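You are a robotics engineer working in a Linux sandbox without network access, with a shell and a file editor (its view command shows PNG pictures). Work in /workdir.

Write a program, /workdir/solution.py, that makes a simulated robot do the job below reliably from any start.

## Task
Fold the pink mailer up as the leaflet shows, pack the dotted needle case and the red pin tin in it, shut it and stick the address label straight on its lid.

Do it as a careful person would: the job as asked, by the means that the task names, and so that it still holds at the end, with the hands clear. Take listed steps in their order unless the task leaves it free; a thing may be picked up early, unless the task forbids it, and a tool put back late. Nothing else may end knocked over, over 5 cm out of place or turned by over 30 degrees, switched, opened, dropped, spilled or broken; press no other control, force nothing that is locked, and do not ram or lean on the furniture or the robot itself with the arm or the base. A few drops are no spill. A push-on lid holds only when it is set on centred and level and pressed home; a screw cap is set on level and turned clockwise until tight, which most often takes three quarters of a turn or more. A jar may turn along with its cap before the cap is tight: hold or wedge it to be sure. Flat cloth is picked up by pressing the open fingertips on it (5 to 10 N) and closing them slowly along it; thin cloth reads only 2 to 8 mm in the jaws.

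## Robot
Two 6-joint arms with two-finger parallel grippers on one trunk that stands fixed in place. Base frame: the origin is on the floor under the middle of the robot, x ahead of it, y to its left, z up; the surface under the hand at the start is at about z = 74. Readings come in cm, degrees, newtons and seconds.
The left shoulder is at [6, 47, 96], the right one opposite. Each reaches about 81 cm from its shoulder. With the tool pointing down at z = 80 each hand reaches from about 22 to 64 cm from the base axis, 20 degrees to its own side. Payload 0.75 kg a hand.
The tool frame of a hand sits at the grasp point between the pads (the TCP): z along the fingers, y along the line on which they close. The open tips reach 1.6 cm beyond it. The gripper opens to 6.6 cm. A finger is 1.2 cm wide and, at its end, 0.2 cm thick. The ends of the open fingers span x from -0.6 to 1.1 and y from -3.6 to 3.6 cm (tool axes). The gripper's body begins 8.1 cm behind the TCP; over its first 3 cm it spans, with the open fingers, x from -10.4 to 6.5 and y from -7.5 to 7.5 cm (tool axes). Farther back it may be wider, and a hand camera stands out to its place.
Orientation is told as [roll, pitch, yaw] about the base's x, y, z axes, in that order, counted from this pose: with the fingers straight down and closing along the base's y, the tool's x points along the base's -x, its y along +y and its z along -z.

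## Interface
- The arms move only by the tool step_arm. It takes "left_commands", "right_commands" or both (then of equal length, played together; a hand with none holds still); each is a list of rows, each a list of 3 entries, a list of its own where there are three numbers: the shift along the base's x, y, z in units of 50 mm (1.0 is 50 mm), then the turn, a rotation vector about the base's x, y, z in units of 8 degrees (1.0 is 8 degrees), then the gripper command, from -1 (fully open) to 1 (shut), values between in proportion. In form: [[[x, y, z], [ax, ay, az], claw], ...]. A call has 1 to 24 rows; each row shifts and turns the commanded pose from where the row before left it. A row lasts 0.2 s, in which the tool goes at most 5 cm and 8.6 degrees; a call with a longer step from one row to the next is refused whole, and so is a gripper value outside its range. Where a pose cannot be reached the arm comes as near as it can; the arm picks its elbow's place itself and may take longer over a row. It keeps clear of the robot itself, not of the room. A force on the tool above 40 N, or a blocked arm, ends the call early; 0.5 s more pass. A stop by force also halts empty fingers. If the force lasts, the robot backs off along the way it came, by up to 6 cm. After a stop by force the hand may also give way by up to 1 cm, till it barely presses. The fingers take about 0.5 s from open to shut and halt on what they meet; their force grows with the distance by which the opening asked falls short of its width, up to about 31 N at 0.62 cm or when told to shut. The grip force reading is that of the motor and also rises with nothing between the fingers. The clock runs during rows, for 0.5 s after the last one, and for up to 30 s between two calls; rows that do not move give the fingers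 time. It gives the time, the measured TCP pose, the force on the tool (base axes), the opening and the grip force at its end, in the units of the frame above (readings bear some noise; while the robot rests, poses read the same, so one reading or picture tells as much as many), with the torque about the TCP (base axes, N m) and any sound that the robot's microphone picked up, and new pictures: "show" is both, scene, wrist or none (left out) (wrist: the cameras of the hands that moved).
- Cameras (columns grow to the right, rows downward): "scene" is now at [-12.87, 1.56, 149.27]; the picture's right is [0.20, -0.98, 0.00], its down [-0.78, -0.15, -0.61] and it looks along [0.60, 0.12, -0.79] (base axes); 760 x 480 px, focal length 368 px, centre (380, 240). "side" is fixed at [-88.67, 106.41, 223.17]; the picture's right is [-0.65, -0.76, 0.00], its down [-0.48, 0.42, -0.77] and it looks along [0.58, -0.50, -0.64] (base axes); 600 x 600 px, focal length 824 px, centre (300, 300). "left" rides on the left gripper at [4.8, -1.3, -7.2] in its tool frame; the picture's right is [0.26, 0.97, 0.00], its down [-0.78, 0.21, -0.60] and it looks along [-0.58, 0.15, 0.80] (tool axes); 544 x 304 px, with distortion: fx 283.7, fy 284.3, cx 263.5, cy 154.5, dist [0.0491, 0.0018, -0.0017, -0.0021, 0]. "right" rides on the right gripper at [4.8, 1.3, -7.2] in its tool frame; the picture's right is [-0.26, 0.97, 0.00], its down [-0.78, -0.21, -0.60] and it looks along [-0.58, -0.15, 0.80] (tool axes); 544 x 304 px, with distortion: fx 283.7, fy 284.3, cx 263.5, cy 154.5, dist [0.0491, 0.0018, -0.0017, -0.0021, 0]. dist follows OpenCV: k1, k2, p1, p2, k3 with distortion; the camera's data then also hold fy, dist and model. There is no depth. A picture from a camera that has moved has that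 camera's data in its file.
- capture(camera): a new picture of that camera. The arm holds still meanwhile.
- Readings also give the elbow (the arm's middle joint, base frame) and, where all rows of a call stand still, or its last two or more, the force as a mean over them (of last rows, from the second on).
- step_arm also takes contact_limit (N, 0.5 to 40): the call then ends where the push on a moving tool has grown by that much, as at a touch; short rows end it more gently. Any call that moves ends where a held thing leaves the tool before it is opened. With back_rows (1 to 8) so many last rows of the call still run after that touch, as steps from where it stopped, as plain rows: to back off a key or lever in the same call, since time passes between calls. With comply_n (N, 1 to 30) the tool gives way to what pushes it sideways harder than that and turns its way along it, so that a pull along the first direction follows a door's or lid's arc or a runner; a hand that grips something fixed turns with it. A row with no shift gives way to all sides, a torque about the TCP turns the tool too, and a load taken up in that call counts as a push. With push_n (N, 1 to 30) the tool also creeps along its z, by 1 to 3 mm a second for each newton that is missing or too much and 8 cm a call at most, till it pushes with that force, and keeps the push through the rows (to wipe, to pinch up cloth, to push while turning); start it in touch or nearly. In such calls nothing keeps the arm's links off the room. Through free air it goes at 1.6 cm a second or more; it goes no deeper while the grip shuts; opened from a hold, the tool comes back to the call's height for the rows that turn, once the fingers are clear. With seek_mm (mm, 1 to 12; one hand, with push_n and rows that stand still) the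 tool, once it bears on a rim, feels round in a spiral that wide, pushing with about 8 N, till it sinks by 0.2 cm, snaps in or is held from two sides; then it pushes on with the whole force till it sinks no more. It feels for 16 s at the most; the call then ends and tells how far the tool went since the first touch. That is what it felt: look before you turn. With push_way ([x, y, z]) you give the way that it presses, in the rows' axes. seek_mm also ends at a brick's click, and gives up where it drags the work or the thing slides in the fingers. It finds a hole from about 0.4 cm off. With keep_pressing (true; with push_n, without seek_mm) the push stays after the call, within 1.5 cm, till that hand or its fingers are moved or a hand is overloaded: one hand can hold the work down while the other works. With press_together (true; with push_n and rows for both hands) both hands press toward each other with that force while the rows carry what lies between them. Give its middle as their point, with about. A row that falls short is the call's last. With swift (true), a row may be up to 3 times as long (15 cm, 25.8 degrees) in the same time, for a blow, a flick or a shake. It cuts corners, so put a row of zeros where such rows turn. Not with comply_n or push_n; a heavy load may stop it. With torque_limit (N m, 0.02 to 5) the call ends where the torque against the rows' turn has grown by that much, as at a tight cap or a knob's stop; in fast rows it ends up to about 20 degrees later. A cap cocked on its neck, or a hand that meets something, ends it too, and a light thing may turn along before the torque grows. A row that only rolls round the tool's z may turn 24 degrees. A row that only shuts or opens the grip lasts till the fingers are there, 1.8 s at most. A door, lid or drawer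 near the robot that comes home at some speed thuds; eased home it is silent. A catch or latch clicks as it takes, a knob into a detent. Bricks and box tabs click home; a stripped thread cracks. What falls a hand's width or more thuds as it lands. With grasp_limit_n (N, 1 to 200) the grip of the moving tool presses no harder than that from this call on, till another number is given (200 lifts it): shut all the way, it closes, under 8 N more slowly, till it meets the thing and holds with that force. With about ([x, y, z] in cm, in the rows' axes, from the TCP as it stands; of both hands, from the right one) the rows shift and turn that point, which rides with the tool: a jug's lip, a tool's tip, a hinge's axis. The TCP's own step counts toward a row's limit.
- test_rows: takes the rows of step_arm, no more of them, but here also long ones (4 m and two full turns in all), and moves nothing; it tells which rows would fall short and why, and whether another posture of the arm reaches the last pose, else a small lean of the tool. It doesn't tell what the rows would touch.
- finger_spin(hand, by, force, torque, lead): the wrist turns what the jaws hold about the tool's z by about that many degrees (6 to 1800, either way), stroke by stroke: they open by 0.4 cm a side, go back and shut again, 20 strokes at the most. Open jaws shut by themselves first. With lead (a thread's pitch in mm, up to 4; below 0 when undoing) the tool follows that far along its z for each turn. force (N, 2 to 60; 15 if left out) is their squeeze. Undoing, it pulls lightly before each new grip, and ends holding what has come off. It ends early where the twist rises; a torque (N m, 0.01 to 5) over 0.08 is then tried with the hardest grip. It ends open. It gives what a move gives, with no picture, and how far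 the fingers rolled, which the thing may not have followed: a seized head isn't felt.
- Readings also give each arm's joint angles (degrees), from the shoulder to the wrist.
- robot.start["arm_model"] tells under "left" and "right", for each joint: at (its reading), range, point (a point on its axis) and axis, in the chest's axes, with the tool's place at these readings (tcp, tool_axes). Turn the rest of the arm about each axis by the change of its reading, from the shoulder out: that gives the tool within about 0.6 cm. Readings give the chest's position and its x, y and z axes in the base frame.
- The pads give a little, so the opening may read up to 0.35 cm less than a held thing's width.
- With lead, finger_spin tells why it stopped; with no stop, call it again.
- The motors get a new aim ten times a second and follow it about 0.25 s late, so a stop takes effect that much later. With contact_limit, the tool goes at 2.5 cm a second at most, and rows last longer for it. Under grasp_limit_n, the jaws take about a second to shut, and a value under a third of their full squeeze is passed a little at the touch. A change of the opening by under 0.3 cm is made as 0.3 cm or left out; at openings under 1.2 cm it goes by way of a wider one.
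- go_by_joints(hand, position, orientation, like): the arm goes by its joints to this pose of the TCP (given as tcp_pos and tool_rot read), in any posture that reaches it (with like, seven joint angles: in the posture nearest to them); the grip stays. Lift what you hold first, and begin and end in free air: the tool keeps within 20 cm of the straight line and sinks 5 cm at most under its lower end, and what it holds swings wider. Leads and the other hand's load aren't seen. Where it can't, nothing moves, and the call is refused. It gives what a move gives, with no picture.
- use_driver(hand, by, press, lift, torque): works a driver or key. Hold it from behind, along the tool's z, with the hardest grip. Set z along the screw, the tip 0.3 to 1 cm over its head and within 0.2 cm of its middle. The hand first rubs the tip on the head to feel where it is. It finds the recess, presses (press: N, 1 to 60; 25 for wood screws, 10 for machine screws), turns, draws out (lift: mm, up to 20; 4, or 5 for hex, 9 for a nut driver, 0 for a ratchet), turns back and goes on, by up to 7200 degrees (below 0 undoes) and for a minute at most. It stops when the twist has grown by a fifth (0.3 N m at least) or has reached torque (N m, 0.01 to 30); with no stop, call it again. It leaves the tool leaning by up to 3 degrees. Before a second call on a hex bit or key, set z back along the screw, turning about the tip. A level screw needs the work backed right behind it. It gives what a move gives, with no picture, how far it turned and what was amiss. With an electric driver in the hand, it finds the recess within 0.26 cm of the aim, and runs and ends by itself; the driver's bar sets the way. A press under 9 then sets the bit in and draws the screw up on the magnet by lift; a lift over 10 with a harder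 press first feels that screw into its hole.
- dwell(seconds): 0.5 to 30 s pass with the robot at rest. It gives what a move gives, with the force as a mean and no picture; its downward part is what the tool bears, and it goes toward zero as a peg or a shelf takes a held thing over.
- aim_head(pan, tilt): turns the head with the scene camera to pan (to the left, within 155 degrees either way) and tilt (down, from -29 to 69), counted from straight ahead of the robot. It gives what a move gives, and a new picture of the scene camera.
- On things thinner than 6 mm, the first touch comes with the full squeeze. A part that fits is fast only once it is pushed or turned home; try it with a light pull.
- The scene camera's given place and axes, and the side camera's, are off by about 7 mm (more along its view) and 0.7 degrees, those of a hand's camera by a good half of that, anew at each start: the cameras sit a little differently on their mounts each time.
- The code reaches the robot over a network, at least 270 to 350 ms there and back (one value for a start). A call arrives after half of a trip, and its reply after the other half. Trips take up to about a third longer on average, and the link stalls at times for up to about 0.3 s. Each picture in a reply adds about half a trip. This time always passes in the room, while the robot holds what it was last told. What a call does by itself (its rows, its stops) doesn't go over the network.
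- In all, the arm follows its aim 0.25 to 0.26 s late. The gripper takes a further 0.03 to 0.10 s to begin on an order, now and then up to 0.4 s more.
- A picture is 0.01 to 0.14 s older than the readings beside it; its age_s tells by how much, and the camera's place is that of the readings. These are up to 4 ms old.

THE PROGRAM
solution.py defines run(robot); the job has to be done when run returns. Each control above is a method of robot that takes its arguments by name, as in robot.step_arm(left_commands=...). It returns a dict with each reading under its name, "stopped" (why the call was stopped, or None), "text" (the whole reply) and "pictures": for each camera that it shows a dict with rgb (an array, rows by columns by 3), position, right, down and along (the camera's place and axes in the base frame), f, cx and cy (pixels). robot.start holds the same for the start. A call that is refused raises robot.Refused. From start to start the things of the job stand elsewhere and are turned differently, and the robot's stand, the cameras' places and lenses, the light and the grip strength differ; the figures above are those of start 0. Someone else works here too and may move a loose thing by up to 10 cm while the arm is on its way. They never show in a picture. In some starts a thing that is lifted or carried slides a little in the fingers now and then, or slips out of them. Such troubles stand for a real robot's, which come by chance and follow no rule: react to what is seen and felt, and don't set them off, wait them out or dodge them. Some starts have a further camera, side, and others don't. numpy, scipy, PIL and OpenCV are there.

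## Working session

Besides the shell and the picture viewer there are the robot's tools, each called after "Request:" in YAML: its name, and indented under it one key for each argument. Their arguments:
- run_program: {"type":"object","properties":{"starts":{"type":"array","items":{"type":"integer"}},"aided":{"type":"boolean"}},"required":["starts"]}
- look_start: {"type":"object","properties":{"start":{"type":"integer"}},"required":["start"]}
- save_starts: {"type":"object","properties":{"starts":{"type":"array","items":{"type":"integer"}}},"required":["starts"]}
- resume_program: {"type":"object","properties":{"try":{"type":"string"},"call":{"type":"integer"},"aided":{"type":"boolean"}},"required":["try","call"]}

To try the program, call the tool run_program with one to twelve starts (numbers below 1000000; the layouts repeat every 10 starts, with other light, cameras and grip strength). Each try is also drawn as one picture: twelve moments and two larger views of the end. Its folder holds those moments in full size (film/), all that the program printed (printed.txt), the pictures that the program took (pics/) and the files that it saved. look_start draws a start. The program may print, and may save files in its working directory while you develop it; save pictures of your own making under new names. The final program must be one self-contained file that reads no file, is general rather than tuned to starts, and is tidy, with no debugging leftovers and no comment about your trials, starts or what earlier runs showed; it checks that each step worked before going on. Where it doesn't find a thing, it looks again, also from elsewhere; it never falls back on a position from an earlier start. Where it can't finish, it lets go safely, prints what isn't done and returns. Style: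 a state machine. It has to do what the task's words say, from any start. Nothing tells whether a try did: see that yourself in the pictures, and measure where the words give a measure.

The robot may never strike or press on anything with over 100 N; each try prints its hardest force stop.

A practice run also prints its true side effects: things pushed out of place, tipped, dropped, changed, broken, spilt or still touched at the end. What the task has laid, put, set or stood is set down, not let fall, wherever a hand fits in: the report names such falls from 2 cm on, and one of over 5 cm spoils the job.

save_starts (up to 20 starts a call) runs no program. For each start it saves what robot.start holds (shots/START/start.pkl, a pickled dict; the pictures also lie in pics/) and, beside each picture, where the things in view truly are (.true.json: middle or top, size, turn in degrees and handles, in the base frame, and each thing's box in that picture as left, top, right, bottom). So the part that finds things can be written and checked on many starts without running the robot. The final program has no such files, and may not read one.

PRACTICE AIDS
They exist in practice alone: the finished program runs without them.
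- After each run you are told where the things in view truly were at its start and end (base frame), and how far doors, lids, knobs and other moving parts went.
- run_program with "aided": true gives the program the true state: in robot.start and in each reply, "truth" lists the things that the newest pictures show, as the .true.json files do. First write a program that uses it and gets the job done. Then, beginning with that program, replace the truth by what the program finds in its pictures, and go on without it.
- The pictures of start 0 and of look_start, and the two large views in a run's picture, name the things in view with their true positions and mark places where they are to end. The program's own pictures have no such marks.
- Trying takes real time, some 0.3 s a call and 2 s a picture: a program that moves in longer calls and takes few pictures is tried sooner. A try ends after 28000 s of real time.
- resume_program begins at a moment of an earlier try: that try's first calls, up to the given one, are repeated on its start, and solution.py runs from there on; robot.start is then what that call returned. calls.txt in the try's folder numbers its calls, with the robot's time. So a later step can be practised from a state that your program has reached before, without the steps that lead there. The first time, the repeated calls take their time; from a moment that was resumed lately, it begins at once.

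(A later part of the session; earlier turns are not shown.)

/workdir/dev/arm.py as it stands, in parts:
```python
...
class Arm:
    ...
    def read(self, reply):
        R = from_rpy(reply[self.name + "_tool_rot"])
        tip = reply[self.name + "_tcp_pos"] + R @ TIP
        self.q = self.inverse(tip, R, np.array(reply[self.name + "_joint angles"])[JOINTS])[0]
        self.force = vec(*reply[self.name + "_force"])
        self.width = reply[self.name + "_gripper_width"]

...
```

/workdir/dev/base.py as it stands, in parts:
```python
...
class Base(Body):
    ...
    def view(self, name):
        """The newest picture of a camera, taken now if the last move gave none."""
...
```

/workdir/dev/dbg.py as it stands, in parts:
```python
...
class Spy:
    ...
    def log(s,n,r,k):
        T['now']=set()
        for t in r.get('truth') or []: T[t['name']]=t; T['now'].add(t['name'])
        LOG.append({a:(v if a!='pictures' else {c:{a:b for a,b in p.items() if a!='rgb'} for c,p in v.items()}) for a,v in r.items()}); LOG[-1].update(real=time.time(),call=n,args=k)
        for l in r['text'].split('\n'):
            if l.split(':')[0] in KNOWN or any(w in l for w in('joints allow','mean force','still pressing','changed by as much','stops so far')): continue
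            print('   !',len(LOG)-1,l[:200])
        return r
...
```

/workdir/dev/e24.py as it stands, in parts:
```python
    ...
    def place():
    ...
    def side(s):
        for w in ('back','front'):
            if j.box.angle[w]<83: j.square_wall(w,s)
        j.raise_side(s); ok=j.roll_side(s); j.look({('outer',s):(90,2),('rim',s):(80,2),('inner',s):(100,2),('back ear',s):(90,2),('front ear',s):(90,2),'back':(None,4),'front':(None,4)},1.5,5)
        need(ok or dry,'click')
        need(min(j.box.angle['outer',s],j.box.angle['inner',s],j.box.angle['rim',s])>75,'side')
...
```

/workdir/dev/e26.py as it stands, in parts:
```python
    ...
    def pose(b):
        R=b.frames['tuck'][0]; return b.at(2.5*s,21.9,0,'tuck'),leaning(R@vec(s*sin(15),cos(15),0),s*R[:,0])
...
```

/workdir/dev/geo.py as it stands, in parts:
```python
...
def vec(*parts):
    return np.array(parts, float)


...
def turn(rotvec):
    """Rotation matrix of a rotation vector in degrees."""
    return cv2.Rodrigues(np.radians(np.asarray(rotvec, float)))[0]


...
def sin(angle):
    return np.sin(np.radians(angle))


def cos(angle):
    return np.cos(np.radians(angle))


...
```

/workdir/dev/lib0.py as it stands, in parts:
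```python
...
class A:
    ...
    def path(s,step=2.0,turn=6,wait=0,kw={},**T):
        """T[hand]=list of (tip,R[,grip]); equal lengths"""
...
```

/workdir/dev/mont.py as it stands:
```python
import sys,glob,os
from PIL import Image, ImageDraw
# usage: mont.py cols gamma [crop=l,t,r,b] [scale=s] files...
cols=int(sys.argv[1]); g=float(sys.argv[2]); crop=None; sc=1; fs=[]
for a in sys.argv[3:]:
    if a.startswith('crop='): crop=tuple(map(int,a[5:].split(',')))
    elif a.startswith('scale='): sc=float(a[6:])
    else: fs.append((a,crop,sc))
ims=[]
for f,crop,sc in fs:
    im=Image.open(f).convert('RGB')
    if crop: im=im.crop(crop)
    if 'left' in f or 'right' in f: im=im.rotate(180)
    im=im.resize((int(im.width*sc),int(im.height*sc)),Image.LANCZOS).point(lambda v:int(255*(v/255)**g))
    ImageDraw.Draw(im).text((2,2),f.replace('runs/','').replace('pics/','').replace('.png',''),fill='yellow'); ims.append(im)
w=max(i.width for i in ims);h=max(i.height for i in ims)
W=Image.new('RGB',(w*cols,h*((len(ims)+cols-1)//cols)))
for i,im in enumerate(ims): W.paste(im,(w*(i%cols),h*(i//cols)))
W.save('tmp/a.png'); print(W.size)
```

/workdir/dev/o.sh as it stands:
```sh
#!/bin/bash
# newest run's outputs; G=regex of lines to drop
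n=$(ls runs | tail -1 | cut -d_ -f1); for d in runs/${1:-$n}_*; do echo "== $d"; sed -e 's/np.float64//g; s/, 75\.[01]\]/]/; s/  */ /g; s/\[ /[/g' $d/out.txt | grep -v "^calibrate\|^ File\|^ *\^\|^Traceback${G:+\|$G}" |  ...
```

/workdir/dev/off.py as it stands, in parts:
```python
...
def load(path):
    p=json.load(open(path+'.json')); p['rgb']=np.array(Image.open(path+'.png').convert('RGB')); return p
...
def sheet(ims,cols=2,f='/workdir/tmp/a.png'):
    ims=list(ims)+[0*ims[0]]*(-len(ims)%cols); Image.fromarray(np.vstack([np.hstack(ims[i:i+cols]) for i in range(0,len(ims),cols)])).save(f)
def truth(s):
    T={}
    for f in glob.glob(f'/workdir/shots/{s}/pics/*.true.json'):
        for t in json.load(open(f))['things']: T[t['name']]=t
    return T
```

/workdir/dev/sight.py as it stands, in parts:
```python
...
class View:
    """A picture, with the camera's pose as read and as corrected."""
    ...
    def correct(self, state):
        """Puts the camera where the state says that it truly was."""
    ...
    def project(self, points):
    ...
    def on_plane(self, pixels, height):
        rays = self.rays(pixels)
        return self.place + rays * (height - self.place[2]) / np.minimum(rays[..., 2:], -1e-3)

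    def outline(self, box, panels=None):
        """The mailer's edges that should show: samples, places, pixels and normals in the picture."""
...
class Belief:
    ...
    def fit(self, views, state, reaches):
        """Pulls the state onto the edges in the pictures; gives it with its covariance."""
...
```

Request:
resume_program:
  try: "045_start6"
  call: 171
  aided: true

```text
start 6: the program ran to its end; ended at 625 s after 26 calls; force stops 0; side effects: none; picture: runs/049_start6/film.png
truly, at the start (base frame, cm): pink mailer middle [29.6, -3.6, 75.0], turned -91.0 degrees; dotted needle case middle [46.8, 23.9, 75.7], turned -99.0 degrees; pink mailer inside top [30.0, -3.6, 75.2], turned -91.0 degrees; red pin tin middle [29.1, 20.5, 75.7], turned -108.0 degrees; address label middle [36.5, -32.8, 82.4], turned -91.0 degrees; pink mailer right outer wall middle [29.4, -14.7, 75.0], turned to 0.0 degrees (shut 90.0, open 0.0); pink mailer right back ear middle [37.1, -14.0, 75.0], turned to 0.0 degrees (shut 90.0, open 0.0); pink mailer right wall top middle [29.3, -17.8, 75.0], turned to -0.0 degrees (shut 90.0, open 0.0); pink mailer right inner wall middle [29.2, -20.8, 75.0], turned to -0.0 degrees (shut 90.0, open 0.0); pink mailer back wall middle [37.5, -3.8, 75.0], turned to -0.0 degrees (shut 90.0, open 0.0); black project board middle [36.6, -3.7, 74.4], turned -91.0 degrees; pink mailer right front ear middle [21.6, -13.6, 75.0], turned to -0.0 degrees (shut 90.0, open 0.0); pink mailer right lid wing middle [45.1, -13.1, 75.0], turned to 0.0 degrees (shut 90.0, open 0.0); pink mailer left inner wall middle [30.0, 13.6, 75.0], turned to -0.0 degrees (shut 90.0, open 0.0); pink mailer left wall top middle [30.0,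 10.6, 75.0], turned to -0.0 degrees (shut 90.0, open 0.0); pink mailer left outer wall middle [29.9, 7.5, 75.0], turned to 0.0 degrees (shut 90.0, open 0.0)
truly, at the end (base frame, cm): pink mailer middle [35.3, -2.0, 75.0], turned -87.0 degrees; dotted needle case middle [46.8, 23.9, 75.7], turned -99.0 degrees; red pin tin middle [28.8, 21.7, 75.7], turned -96.0 degrees; address label middle [36.5, -32.8, 82.4], turned -91.0 degrees; pink mailer left wall top middle [34.9, 6.0, 80.6], turned to 80.2 degrees (shut 90.0, open 0.0); pink mailer right wall top middle [35.7, -10.0, 80.6], turned to 80.4 degrees (shut 90.0, open 0.0); pink mailer left outer wall middle [34.9, 6.3, 77.8], turned to 89.6 degrees (shut 90.0, open 0.0); pink mailer left inner wall middle [34.9, 5.6, 78.0], turned to 98.9 degrees (shut 90.0, open 0.0); pink mailer right outer wall middle [35.7, -10.4, 77.8], turned to 89.6 degrees (shut 90.0, open 0.0); pink mailer left lid wing middle [35.0, 5.2, 78.3], turned to 90.4 degrees (shut 90.0, open 0.0); pink mailer right inner wall middle [35.7, -9.7, 78.0], turned to 98.7 degrees (shut 90.0, open 0.0); pink mailer right lid wing middle [35.7, -9.2, 78.3], turned to 90.2 degrees (shut 90.0, open 0.0); label feeder middle [41.1, -32.9, 78.6], turned -91.0 degrees; pink mailer lid middle [35.4, -2.0, 80.3], turned to 91.3 degrees (shut 90.0, open 0.0); pink mailer tuck flap middle [30.4, -2.3, 77.7], turned to 88.2 degrees (shut 90.0, open 0.0); pink mailer front wall middle [30.1, -2.3, 77.8], turned to 89.1 degrees (shut 90.0, open 0.0)
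truly, parts that move: pink mailer right outer wall turns from 90 (shut) to 0 (open) degrees: 0 at the start, 0 to 89.6 on the way, 89.6 at the end; pink mailer right back ear turns from 90 (shut) to 0 (open) degrees: 0 at the start, 0 to 89.4 on the way, 89.4 at the end; pink mailer right wall top turns from 90 (shut) to 0 (open) degrees: -0 at the start, -0 to 80.4 on the way, 80.4 at the end; pink mailer right inner wall turns from 90 (shut) to 0 (open) degrees: -0 at the start, -0 to 98.9 on the way, 98.7 at the end; pink mailer back wall turns from 90 (shut) to 0 (open) degrees: -0 at the start, -0 to 90.2 on the way, 90.2 at the end; pink mailer right front ear turns from 90 (shut) to 0 (open) degrees: -0 at the start, -0 to 89.4 on the way, 89.4 at the end; pink mailer right lid wing turns from 90 (shut) to 0 (open) degrees: 0 at the start, 0 to 162.7 on the way, 90.2 at the end; pink mailer left inner wall turns from 90 (shut) to 0 (open) degrees: -0 at the start, -0 to 99 on the way, 98.9 at the end
```

```bash
cd /workdir; G="press \[" dev/o.sh | sed -E 's/ (L|R)(BE|FE|IW|OW|WT)=[0-9]+//g'
```

```text
== runs/049_start6
model restored 10 171 552.4 552.4
## stage 10
 wings [0.21 -0.26 -0.2 ] [-0.27 -0.21 -0.12] 3.3 3.3 | M[35.0, -2.2]-87/0 LLW=110 L=-10 RLW=113 TF=51
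 wings [0.1 -0.06 -0.25] [0.06 -0.06 -0.03] 2.27 2.27 | M[34.8, -2.2]-88/1 LLW=142 L=-11 RLW=142 TF=51
 wings [0.11 -0.05 -0.28] [0. -0.04 -0.17] 1.3 1.25 | M[34.5, -2.1, 75.3]-88/2 BW=90 LLW=163 L=-11 RLW=163 TF=51
look 0.98 | M[35.1, -1.9]-88/0 LLW=90 RLW=90
 n 9 t 585 [35.45 -2.09 75.13] -88.0 {'front': 89, 'back': 91, 'lid': -11, 'tuck': 58, 'Ro': 89, 'Rr': 79, 'Ri': 100, 'Rfe': 90, 'Rbe': 90, 'Rw': 97, 'Lo': 89, 'Lr': 79, 'Li': 100, 'Lfe': 90, 'Lbe': 9
## stage 11
 steer [0.32 -0.02 0.13] [1.32 0.05 -1.33] [-1.7 0. 2.4] 4.45 | M[35.1, -2.0]-88/0 FW=90 LLW=90 L=50 RLW=90 TF=80
 steer [-0.02 0.06 -0.09] [3.4 3.88 -4.58] [-3.8 -3.9 2.2] 4.47 | M[35.1, -2.0]-88/0 FW=90 LLW=90 L=50 RLW=90 TF=85
 steer [-0.12 -0.6 -0.16] [4.46 3.92 -5.63] [-2.6 1.1 2.4] 3.5 | M[35.2, -2.0]-88/0 FW=90 LLW=90 L=63 RLW=90 TF=101
 steer [-0.2 -0.02 0.26] [6.6 5.12 -6.07] [-5.1 -3.3 1.3] 3.5 | M[35.2, -2.0]-88/0 FW=90 LLW=90 L=60 RLW=90 TF=110
 steer [0.09 0. -0.25] [7.09 5.1 -7.43] [-4.3 1. 2.5] 3.48 | M[35.3, -2.0]-87/0 FW=90 LLW=90 L=68 RLW=90 TF=111
 steer [0.37 0.5 -0.22] [8.28 5.14 -7.47] [-1.2 1.7 2. ] 3.12 | M[35.3, -2.0]-87/0 FW=90 LLW=90 L=72 RLW=90 TF=116
 steer [0.42 0.4 0.05] [5.63 3.69 -4.61] [0.2 3.6 0.4] 3.1 | M[35.3, -2.0]-87/0 FW=90 LLW=90 L=70 RLW=90 TF=115
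 lid [0.32 0.42 0.02] [-0.9 -2.2 1.9] 4.2 | M[35.3, -2.0]-87/0 FW=90 LLW=90 L=74 RLW=90 TF=102
 lid [0.4 0.19 0.11] [1.8 0.5 3.8] 4.2 | M[35.3, -2.0]-87/0 FW=89 LLW=90 L=89 TF=91
 down [3. -4.23 5.54] [1.7 -0.5 9.8] | M[35.3, -2.0]-87/0 FW=89 LLW=90 L=91 TF=88
 left | M[35.3, -2.0]-87/0 FW=89 LLW=90 L=91 RLW=90 TF=88
look 0.98 | M[35.3, -2.0]-87/0 FW=89 LLW=90 L=91 RLW=90 TF=88
 n 26 t 625 [35.7 -2.19 75.12] -87.0 {'front': 89, 'back': 91, 'lid': 86, 'tuck': 92, 'Ro': 89, 'Rr': 79, 'Ri': 100, 'Rfe': 90, 'Rbe': 90, 'Rw': 90, 'Lo': 89, 'Lr': 79, 'Li': 100, 'Lfe': 90, 'Lbe': 90
real 121
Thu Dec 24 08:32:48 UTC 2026
```

```bash
cd /workdir; python3 - <<'E'
import json,glob,pickle
T={}
for f in glob.glob('shots/6/pics/*.true.json'):
    d=json.load(open(f)); print(f,[k for k in d if k!='things'])
    for t in d['things']: T[t['name']]=t
for n,t in T.items():
    if 'pink mailer ' not in n or 'inside' in n: print(t)
L=pickle.load(open('runs/049_start6/log.pkl','rb'))
for t in L[-1]['truth']:
    if 'label' in t['name'] or t['name'] in('pink mailer lid','pink mailer'): print(t)
E
ls shots; ls runs/049_start6/pics; python3 dev/mont.py 2 0.8 runs/049_start6/film/11*.png runs/049_start6/pics/2[3-9][0-9]_{left,right}.png | tail -1
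```

```text
shots/6/pics/000_side.true.json ['time_s']
shots/6/pics/000_scene.true.json ['time_s']
shots/6/pics/000_right.true.json ['time_s']
shots/6/pics/000_left.true.json ['time_s']
{'name': 'pink mailer', 'centre': [29.6, -3.6, 75.0], 'size': [16.6, 10.3, 0.3], 'yaw': -91.0, 'tilt': 0, 'foot_top_z': [74.9, 75.2], 'box': [146, -4, 193, 14]}
{'name': 'dotted needle case', 'centre': [46.8, 23.9, 75.7], 'size': [8.0, 5.2, 1.6], 'yaw': -99.0, 'tilt': 0, 'foot_top_z': [74.9, 76.5], 'box': [284, 123, 352, 175]}
{'name': 'pink mailer inside', 'top': [30.0, -3.6, 75.2], 'size': [12.2, 7.6], 'yaw': -91.0}
{'name': 'red pin tin', 'centre': [29.1, 20.5, 75.7], 'size': [5.0, 5.0, 1.6], 'yaw': -108.0, 'tilt': 0, 'foot_top_z': [74.9, 76.5], 'box': [327, -3, 380, 29]}
{'name': 'address label', 'centre': [36.5, -32.8, 82.4], 'size': [6.0, 7.5, 0.0], 'yaw': -91.0, 'tilt': 0, 'foot_top_z': [82.4, 82.5]}
{'name': 'black project board', 'centre': [36.6, -3.7, 74.4], 'size': [72.0, 37.0, 0.9], 'yaw': -91.0, 'tilt': 0, 'foot_top_z': [74.0, 74.9], 'box': [-28, -11, 478, 206]}
{'name': 'pink mailer', 'centre': [35.3, -2.0, 75.0], 'size': [16.6, 10.3, 0.3], 'yaw': -87.0, 'tilt': 0, 'foot_top_z': [74.9, 75.2]}
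{'name': 'address label', 'centre': [36.5, -32.8, 82.4], 'size': [6.0, 7.5, 0.0], 'yaw': -91.0, 'tilt': 0, 'foot_top_z': [82.4, 82.5]}
{'name': 'label feeder', 'centre': [41.1, -32.9, 78.6], 'size': [12.0, 11.8, 7.5], 'yaw': -91.0, 'tilt': 0, 'foot_top_z': [74.9, 82.4]}
{'name': 'pink mailer lid', 'centre': [35.4, -2.0, 80.3], 'moves': 'turns', 'axis': [0.05, -1.0, 0.0], 'pivot': [40.3, -1.8, 80.5], 'now': 91.3, 'shut_open': [90.0, 0.0]}
0
1
10
11
12
13
14
15
16
17
18
19
2
27
29
3
37
39
4
47
49
5
57
59
6
67
69
7
77
79
8
9
220_left.json
220_left.png
220_right.json
220_right.png
230_left.json
230_left.png
230_right.json
230_right.png
248_left.json
248_left.png
248_right.json
248_right.png
(1280, 1200)
```

View /workdir/tmp/a.png

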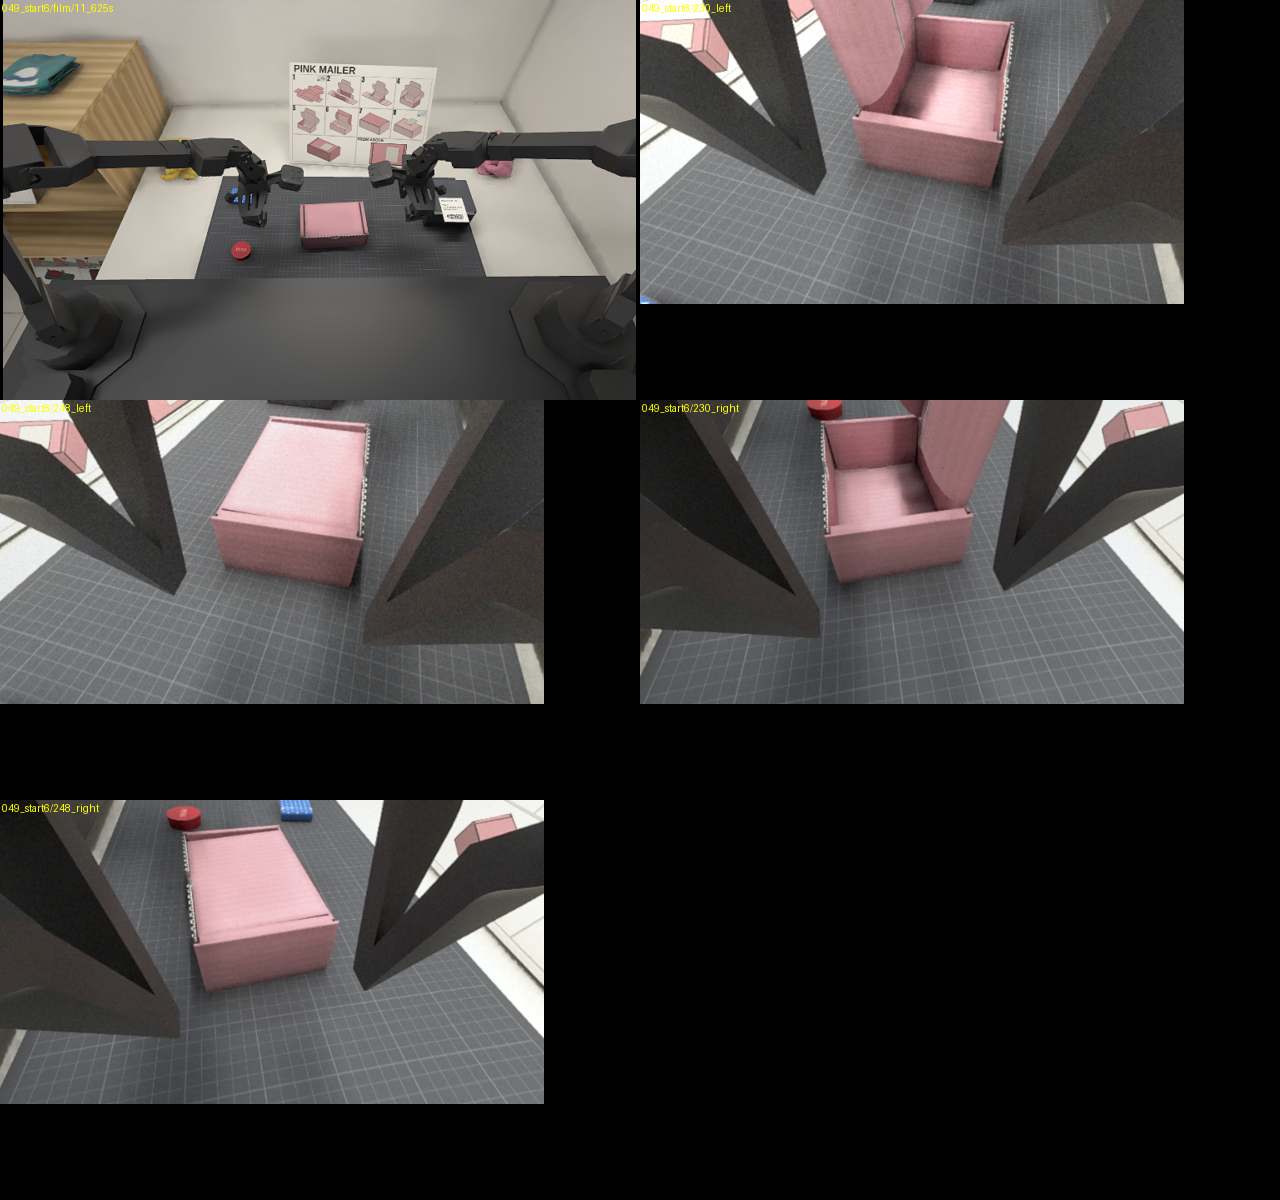

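```bash
cd /workdir; python3 - <<'E'
import glob,pickle,time,os
for d in sorted(glob.glob('runs/*')):
    try: L=pickle.load(open(d+'/log.pkl','rb'))
    except Exception: continue
    if 'real' in L[0]: print(d[5:],time.strftime('%H:%M:%S',time.gmtime(L[0]['real'])),time.strftime('%H:%M:%S',time.gmtime(L[-1]['real'])),round(L[0]['t']),round([r for r in L if 't' in r][-1]['t']),time.strftime('%H:%M:%S',time.gmtime(os.path.getmtime(d+'/film.png'))))
E
```

```text
005_start2 21:23:47 21:25:01 0 63 00:00:00
005_start9 21:23:47 21:25:07 0 62 00:00:00
006_start2 21:28:07 21:30:05 0 55 00:00:00
006_start7 21:28:10 21:30:05 0 53 00:00:00
008_start19 21:39:44 21:41:26 0 32 00:00:00
008_start29 21:39:43 21:41:18 0 30 00:00:00
008_start39 21:39:41 21:40:36 0 30 00:00:00
008_start9 21:39:44 21:41:30 0 34 00:00:00
009_start17 21:51:31 21:54:35 0 40 00:00:00
009_start27 21:51:32 21:54:15 0 36 00:00:00
009_start37 21:51:32 21:54:12 0 36 00:00:00
009_start7 21:51:32 21:54:31 0 38 00:00:00
010_start17 22:03:56 22:05:56 0 32 00:00:00
010_start27 22:04:45 22:06:12 0 30 00:00:00
010_start37 22:03:56 22:05:35 0 31 00:00:00
010_start47 22:04:46 22:05:59 0 26 00:00:00
010_start57 22:03:56 22:05:37 0 24 00:00:00
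010_start7 22:03:56 22:05:38 0 30 00:00:00
011_start7 22:08:17 22:16:45 0 127 00:00:00
012_start7 23:35:10 23:41:15 0 105 00:00:00
013_start7 23:44:12 23:45:45 0 32 00:00:00
014_start7 23:47:52 23:56:40 0 188 00:00:00
015_start7 00:06:35 00:07:20 0 16 00:00:00
016_start7 00:09:09 00:09:58 0 18 00:00:00
017_start17 00:11:52 00:12:49 0 20 00:00:00
018_start17 00:33:16 00:41:22 0 135 00:00:00
019_start17 00:44:02 00:45:56 0 31 00:00:00
020_start17 00:51:04 00:53:39 50 95 00:00:00
021_start17 00:59:31 01:04:03 84 136 00:00:00
022_start19 01:54:14 01:58:33 0 103 00:00:00
022_start29 01:54:14 01:58:09 0 90 00:00:00
022_start9 01:54:14 01:58:16 0 92 00:00:00
023_start19 02:02:06 02:04:40 0 68 00:00:00
023_start29 02:02:06 02:04:52 0 70 00:00:00
023_start9 02:02:05 02:04:56 0 74 00:00:00
024_start5 02:16:11 02:23:29 0 167 00:00:00
024_start7 02:16:10 02:23:25 0 164 00:00:00
024_start9 02:16:11 02:24:19 0 190 00:00:00
025_start5 02:27:47 02:39:43 0 200 00:00:00
025_start7 02:27:49 02:39:47 0 203 00:00:00
025_start9 02:27:48 02:39:39 0 204 00:00:00
026_start5 02:43:31 02:54:56 0 212 00:00:00
026_start7 02:43:31 02:54:55 0 229 00:00:00
026_start9 02:43:31 02:54:56 0 214 00:00:00
027_start5 03:00:14 03:07:05 0 144 00:00:00
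027_start7 03:00:13 03:08:56 0 175 00:00:00
027_start9 03:00:13 03:08:54 0 175 00:00:00
028_start0 03:26:10 03:38:19 0 273 00:00:00
028_start3 03:26:13 03:39:40 0 283 00:00:00
028_start5 03:26:12 03:37:22 0 258 00:00:00
028_start7 03:26:12 03:37:56 0 271 00:00:00
029_start17 04:00:19 04:10:56 0 204 00:00:00
029_start27 04:00:20 04:10:51 0 201 00:00:00
029_start6 04:00:15 04:09:26 0 177 00:00:00
029_start7 04:00:19 04:10:48 0 200 00:00:00
030_start1 04:34:16 04:54:26 0 435 00:00:00
030_start6 04:34:09 04:56:19 0 458 00:00:00
030_start7 04:34:15 04:57:07 0 473 00:00:00
031_start1 05:06:05 05:08:33 0 61 00:00:00
031_start6 05:06:01 05:10:54 0 111 00:00:00
031_start7 05:06:05 05:10:56 0 111 00:00:00
032_start6 05:12:52 05:29:09 0 365 00:00:00
032_start7 05:12:56 05:18:14 0 123 00:00:00
033_start6 05:39:57 05:40:47 247 273 00:00:00
034_start6 05:45:29 05:46:37 247 276 00:00:00
035_start6 05:53:45 05:59:27 247 403 00:00:00
036_start6 06:07:34 06:11:22 247 381 00:00:00
037_start6 06:22:45 06:29:17 179 380 00:00:00
038_start6 06:36:35 06:42:13 179 396 00:00:00
039_start6 06:51:52 06:53:24 342 375 00:00:00
040_start6 06:56:09 06:57:38 342 400 00:00:00
041_start6 07:00:41 07:02:59 342 411 00:00:00
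042_start6 07:04:37 07:07:06 342 414 00:00:00
043_start6 07:10:08 07:12:28 342 417 00:00:00
044_start6 07:14:36 07:19:11 342 460 00:00:00
045_start6 07:42:08 07:46:05 460 598 00:00:00
046_start6 08:08:21 08:08:48 552 572 00:00:00
047_start6 08:17:46 08:19:11 552 595 00:00:00
048_start6 08:26:19 08:28:38 552 617 00:00:00
049_start6 08:30:18 08:32:18 552 625 00:00:00
```

```bash
cd /workdir; cat > tmp/t1.py <<'E'
exec(open('dev/off.py').read())
ims=[]
for s in range(10):
    T={**truth(s+10),**truth(s)}
    print(s,*[f"{n[:5]}{T[n]['centre']},{T[n]['yaw']:.0f},t{T[n]['tilt']}" for n in('dotted needle case','red pin tin','address label','label feeder') if n in T], [n for n in T if 'mailer' not in n and n not in('dotted needle case','red pin tin','address label','label feeder','black project board')])
    p=load(f'shots/{s}/pics/000_scene'); v=View('scene',p); v.correct(np.zeros(80))
    row=[]
    for n in('dotted needle case','red pin tin','address label'):
        c=np.int32(v.project(vec(*T[n]['centre']))); im=np.pad(p['rgb'],((60,60),(60,60),(0,0)))[c[1]+10:c[1]+110,c[0]+10:c[0]+110]
        row.append(cv2.resize(im,(200,200),interpolation=cv2.INTER_CUBIC))
    ims.append(np.hstack(row))
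sheet(ims,2)
E
python3 tmp/t1.py
```

```text
0 dotte[56.9, 28.1, 75.7],62,t0 red p[32.0, 26.2, 75.7],-23,t0 addre[40.8, -29.2, 82.4],-91,t0 label[45.3, -29.3, 78.6],-91,t0 []
1 dotte[48.3, 31.8, 75.7],-90,t0 red p[29.6, 24.2, 75.7],29,t0 addre[44.5, -31.7, 82.4],-87,t0 []
2 dotte[49.6, 26.1, 75.7],117,t0 red p[35.7, 30.5, 75.7],91,t0 addre[36.1, -26.8, 82.4],-92,t0 label[40.6, -27.0, 78.6],-92,t0 []
3 dotte[49.7, 36.8, 75.7],57,t0 red p[36.6, 40.0, 75.3],-25,t12 addre[36.9, -27.0, 82.4],-90,t0 label[41.4, -27.0, 78.6],-90,t0 []
4 dotte[50.6, 22.1, 75.7],36,t0 red p[29.9, 30.0, 75.7],141,t0 addre[36.9, -32.4, 82.4],-93,t0 label[41.4, -32.6, 78.6],-93,t0 []
5 dotte[58.7, 27.3, 75.7],93,t13 red p[42.6, 28.8, 75.3],34,t13 addre[47.1, -37.9, 82.4],-90,t0 []
6 dotte[46.8, 23.9, 75.7],-99,t0 red p[29.1, 20.5, 75.7],-108,t0 addre[36.5, -32.8, 82.4],-91,t0 label[41.0, -32.9, 78.6],-91,t0 []
7 dotte[54.7, 28.7, 75.7],35,t0 red p[31.1, 30.2, 75.7],161,t0 addre[40.8, -32.6, 82.4],-91,t0 []
8 dotte[50.4, 23.7, 75.7],-48,t0 red p[28.3, 17.2, 75.7],116,t0 addre[41.8, -37.1, 82.4],-90,t0 label[46.4, -37.1, 78.6],-90,t0 []
9 dotte[63.4, 25.4, 75.7],-116,t0 red p[31.4, 24.9, 75.7],-109,t0 addre[46.9, -28.0, 82.4],-92,t0 label[51.5, -28.1, 78.6],-92,t0 []
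```

View /workdir/tmp/a.png

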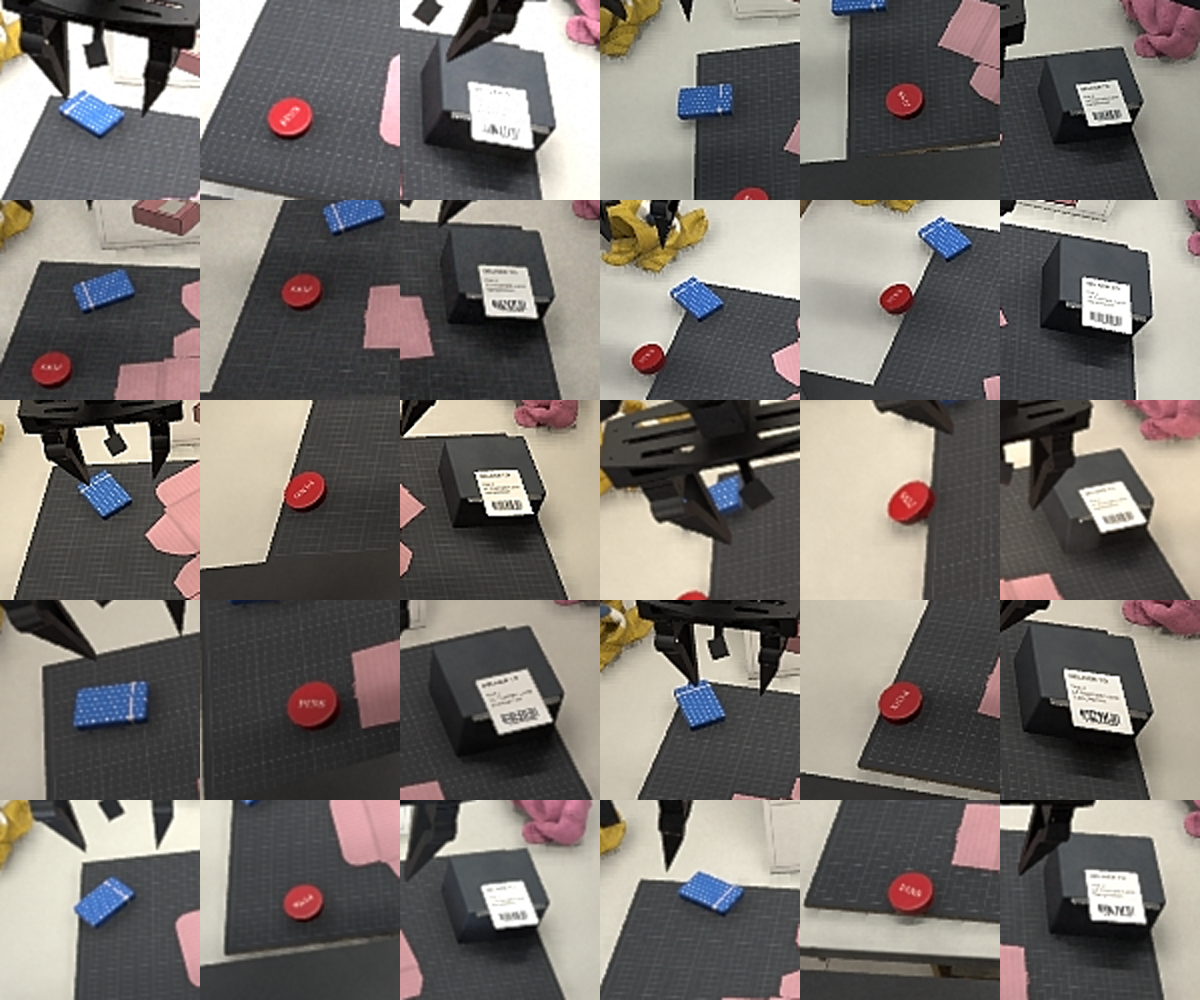

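```bash
cd /workdir; cat > dev/things.py <<'E'

# ------------------------------------------------------------ loose things

FEEDER = 7.5                            # height of the label above the board, cm
COMPASS = np.array([(cos(a), sin(a)) for a in range(0, 360, 10)])


def prism(outline, height):
    return np.array([(x, y, z) for x, y in outline for z in (0, height)], float)


def oblong(length, width):
    return [(x * length / 2, y * width / 2) for x in (-1, 1) for y in (-1, 1)]


# name: (corners about the middle of its underside, length, width)
THINGS = {"needle case": (prism(oblong(7.9, 5.15), 1.6), 8.0, 5.2),
          "pin tin": (prism(2.5 * COMPASS, 1.6), 5.0, 5.0),
          "label": (prism(oblong(7.5, 6.0), 0), 7.5, 6.0)}


def colour_of(name, view):
    """Where a picture has the colour of this thing."""
    r, g, b = cv2.GaussianBlur(np.float32(view.rgb), (0, 0), 0.7).transpose(2, 0, 1)
    if name == "needle case":
        return (b > 1.3 * r + 12) & (b > 1.1 * g + 6)
    if name == "pin tin":
        return (r > 2.1 * g + 8) & (r > 1.9 * b + 8)
    grey = np.minimum(np.minimum(r, g), b)
    return (grey > 0.62 * np.percentile(grey, 97)) & (r < 1.12 * g + 5)


def patches(name, view):
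    """The outlines of all patches of a thing's colour that are large enough."""
    gaps = np.ones((5, 5) if view.arm and name != "label" else (3, 3), np.uint8)
    mask = cv2.morphologyEx(np.uint8(colour_of(name, view)), cv2.MORPH_CLOSE, gaps)
    outlines, tree = cv2.findContours(mask, cv2.RETR_CCOMP, cv2.CHAIN_APPROX_NONE)
    return [outline[:, 0].astype(float) for k, outline in enumerate(outlines)
            if tree[0, k, 3] < 0 and cv2.contourArea(outline) > (500 if view.arm else 100)]


class Thing:
    """A loose thing as a picture shows it: the middle of its underside, and the way of its long side."""

    def __init__(self, name, view, outline, level, doubt):
        self.name, (corners, length, width) = name, THINGS[name]
        reach = outline @ COMPASS.T
        free = ndimage.minimum_filter(view.clear, 7)[tuple(np.int32(outline[reach.argmax(0)]).T[::-1])] > 0
        middle, sides, yaw = cv2.minAreaRect(np.float32(view.on_plane(outline, level + corners[:, 2].mean())[:, :2]))
        self.whole, self.misfit, self.place, self.yaw = free.mean(), np.inf, vec(*middle, level), yaw
        if free.sum() < 8 or not 0.5 * width < max(sides) < 1.8 * length:
            return

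        def misses(pose):
            pixels = view.project(corners @ turn(Z * pose[3]).T + pose[:3])
            return np.r_[((pixels @ COMPASS.T).max(0) - reach.max(0) - 0.5)[free], (pose[2] - level) / doubt]

        best = min((least_squares(misses, (*middle, level, yaw + twist), loss="soft_l1") for twist in (0, 90)),
                   key=lambda fit: fit.cost)
        self.place, self.yaw = best.x[:3], (best.x[3] + 90) % 180 - 90
        self.misfit = np.abs(best.fun).mean() * np.linalg.norm(self.place - view.place) / view.focal[0]

    @property
    def along(self):
        return vec(cos(self.yaw), sin(self.yaw), 0)


def spot(name, view, level, doubt=0.1, near=None):
    """The thing of this name in a picture, standing at about this height, or None."""
    found = [Thing(name, view, outline, level, doubt) for outline in patches(name, view)]
    found = [thing for thing in found if thing.misfit < 0.35 and 15 < thing.place[0] < 80 and abs(thing.place[1]) < 60
             and (near is None or np.linalg.norm(thing.place - near) < 14)]
    return min(found, key=lambda thing: thing.misfit + 0.2 * (1 - thing.whole), default=None)
E
cat > tmp/t2.py <<'E'
exec(open('dev/off.py').read()); exec(open('dev/things.py').read())
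NM={'needle case':'dotted needle case','pin tin':'red pin tin','label':'address label'}
for s in sorted(int(d.split('/')[1]) for d in glob.glob('shots/*')):
    T={**truth(s%10+10),**truth(s%10)}
    p=load(f'shots/{s}/pics/000_scene'); v=View('scene',p); v.correct(np.zeros(80)); out=[]
    for n in NM:
        lv=74.9+FEEDER*(n=='label'); t=spot(n,v,lv); others=sorted(round(Thing(n,v,o,lv,.1).misfit,2) for o in patches(n,v))[:3]
        out.append(f"{n[-4:]} "+('None' if t is None else f"{t.place[:2]-T[NM[n]]['centre'][:2]} {(t.yaw-T[NM[n]]['yaw']+90*(n=='label')+90)%180-90:.0f}")+f" {[float(o) for o in others if o<9]}")
    print(s,*out,sep=' | ')
E
python3 tmp/t2.py
```

```text
0 | case [-2.47  0.99] 0 [0.26] |  tin [-2.38  0.77] 78 [0.09] | abel [-1.72  0.52] 1 [0.13, 0.44, 1.09]
1 | case None [0.36] |  tin [ 0.2  -0.44] 49 [0.13] | abel None [0.74, 0.88, 1.71]
2 | case [2.27 0.28] 3 [0.17] |  tin [1.72 0.19] -55 [0.05] | abel [ 1.58 -0.91] -0 [0.22, 0.98, 1.18]
3 | case [0.59 0.76] -2 [0.23] |  tin [-0.05  0.79] 23 [0.29] | abel [-0.22 -0.48] -0 [0.19, 0.31, 1.12]
4 | case [ 1.67 -0.24] 0 [0.28] |  tin [ 1.29 -0.36] 56 [0.08] | abel [ 1.44 -0.73] 1 [0.12, 0.46, 1.25]
5 | case None [1.69] |  tin None [0.35] | abel None [0.5, 0.69, 1.3]
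6 | case [-0.84 -1.09] -2 [0.29] |  tin [-0.86 -1.16] -53 [0.07] | abel [-0.37 -1.24] -1 [0.14, 0.82, 0.89]
7 | case None [0.4] |  tin [-0.25 -0.02] 14 [0.14] | abel [0.16 0.5 ] -0 [0.07, 0.38, 0.52]
8 | case [ 0.11 -0.45] 4 [0.26] |  tin [-0.28 -0.22] 29 [0.16] | abel None [0.63, 0.7]
9 | case [ 2.01 -0.93] -0 [0.19] |  tin [ 1.23 -0.79] 27 [0.1] | abel [ 1.1  -1.62] 0 [0.23, 0.33, 0.54]
10 | case [0.64 0.76] -2 [0.25] |  tin [0.36 1.06] 49 [0.07] | abel [-0.7   0.68] -1 [0.09, 0.73, 1.3]
11 | case None [0.37] |  tin [0.87 0.54] -37 [0.07] | abel [1.33 0.86] -0 [0.13, 1.25, 1.62]
12 | case [0.33 0.35] 2 [0.26] |  tin [0.13 0.31] 89 [0.08] | abel [-0.44  0.54] 83 [0.29, 1.55]
13 | case None [0.38] |  tin [0.68 1.64] 64 [0.3] | abel None [0.78, 1.48]
14 | case [-0.56  0.03] 1 [0.2] |  tin [-0.65 -0.07] -76 [0.13] | abel [-0.4  -0.08] 0 [0.09, 0.47, 0.88]
15 | case None [1.67] |  tin [-0.33 -0.84] -7 [0.31] | abel None [0.45, 0.94, 1.24]
16 | case [0.99 0.47] -1 [0.13] |  tin [0.64 0.41] 7 [0.07] | abel None [1.4]
17 | case None [0.47] |  tin [0.01 0.64] -44 [0.13] | abel [0.18 0.8 ] 0 [0.08, 0.8, 0.97]
18 | case None [0.38] |  tin [ 0.13 -0.5 ] 65 [0.06] | abel None [0.35, 0.45, 0.72]
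19 | case [0.43 0.07] 1 [0.16] |  tin [0.24 0.2 ] -20 [0.19] | abel [ 0.08 -0.25] -0 [0.08, 0.38, 0.45]
27 | case [1.85 1.78] -0 [0.33] |  tin [0.8  1.61] 37 [0.05] | abel None [0.33, 1.0]
29 | case None [0.74] |  tin [-0.67 -1.17] 61 [0.26] | abel [-0.74 -0.06] 1 [0.21, 0.78, 0.78]
37 | case None [0.66] |  tin [ 0.64 -0.85] -54 [0.12] | abel [ 0.84 -0.73] -0 [0.17, 0.64]
39 | case [2.09 0.87] 0 [0.25] |  tin [1.92 0.54] -30 [0.16] | abel [1.93 0.79] 2 [0.26, 1.64]
47 | case None [0.44] |  tin [0.09 1.24] 14 [0.12] | abel [-0.81  0.92] -1 [0.17, 0.37, 0.98]
49 | case None [0.38] |  tin [ 1.36 -0.3 ] 18 [0.08] | abel [ 1.76 -0.45] 2 [0.33, 0.41, 0.49]
57 | case None [0.56] |  tin [-1.35 -0.13] 45 [0.15] | abel [-1.56  0.55] -2 [0.07, 1.28, 1.72]
59 | case None [0.58] |  tin [ 0.1  -0.96] -38 [0.13] | abel [ 0.05 -1.62] 1 [0.14, 0.42, 0.93]
67 | case None [0.6] |  tin [-0.2   0.39] 24 [0.13] | abel [-0.48  1.66] 0 [0.07, 1.26, 1.29]
69 | case [ 0.37 -0.23] -1 [0.24] |  tin [ 0.27 -0.36] -85 [0.15] | abel [ 0.39 -0.36] 2 [0.21, 0.41, 0.76]
77 | case None [0.51] |  tin [ 0.3 -1.3] -78 [0.18] | abel [ 0.57 -0.33] -1 [0.13, 0.86]
79 | case [2.13 0.26] 0 [0.18] |  tin [1.26 0.03] -47 [0.13] | abel [ 1.81 -0.88] 0 [0.25, 0.78, 0.88]
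```

```bash
cd /workdir; cat > tmp/t3.py <<'E'
exec(open('dev/off.py').read()); exec(open('dev/things.py').read())
NM={'needle case':'dotted needle case','label':'address label'}
ims=[]
for s in (1,5,8,12,13,15,16,18,27,17,11,49):
    T={**truth(s%10+10),**truth(s%10)}
    p=load(f'shots/{s}/pics/000_scene'); v=View('scene',p); v.correct(np.zeros(80)); row=[]
    for n in NM:
        c=np.int32(v.project(vec(*T[NM[n]]['centre']))); cut=lambda a:cv2.resize(np.pad(a,((60,60),(60,60),(0,0)))[c[1]+20:c[1]+100,c[0]+20:c[0]+100],(160,160),interpolation=cv2.INTER_NEAREST)
        row+=[cut(p['rgb']),cut(np.uint8(colour_of(n,v))[...,None].repeat(3,2)*255)]
    ims.append(np.hstack(row))
sheet(ims,2)
E
python3 tmp/t3.py
```

```text
(no output)
```

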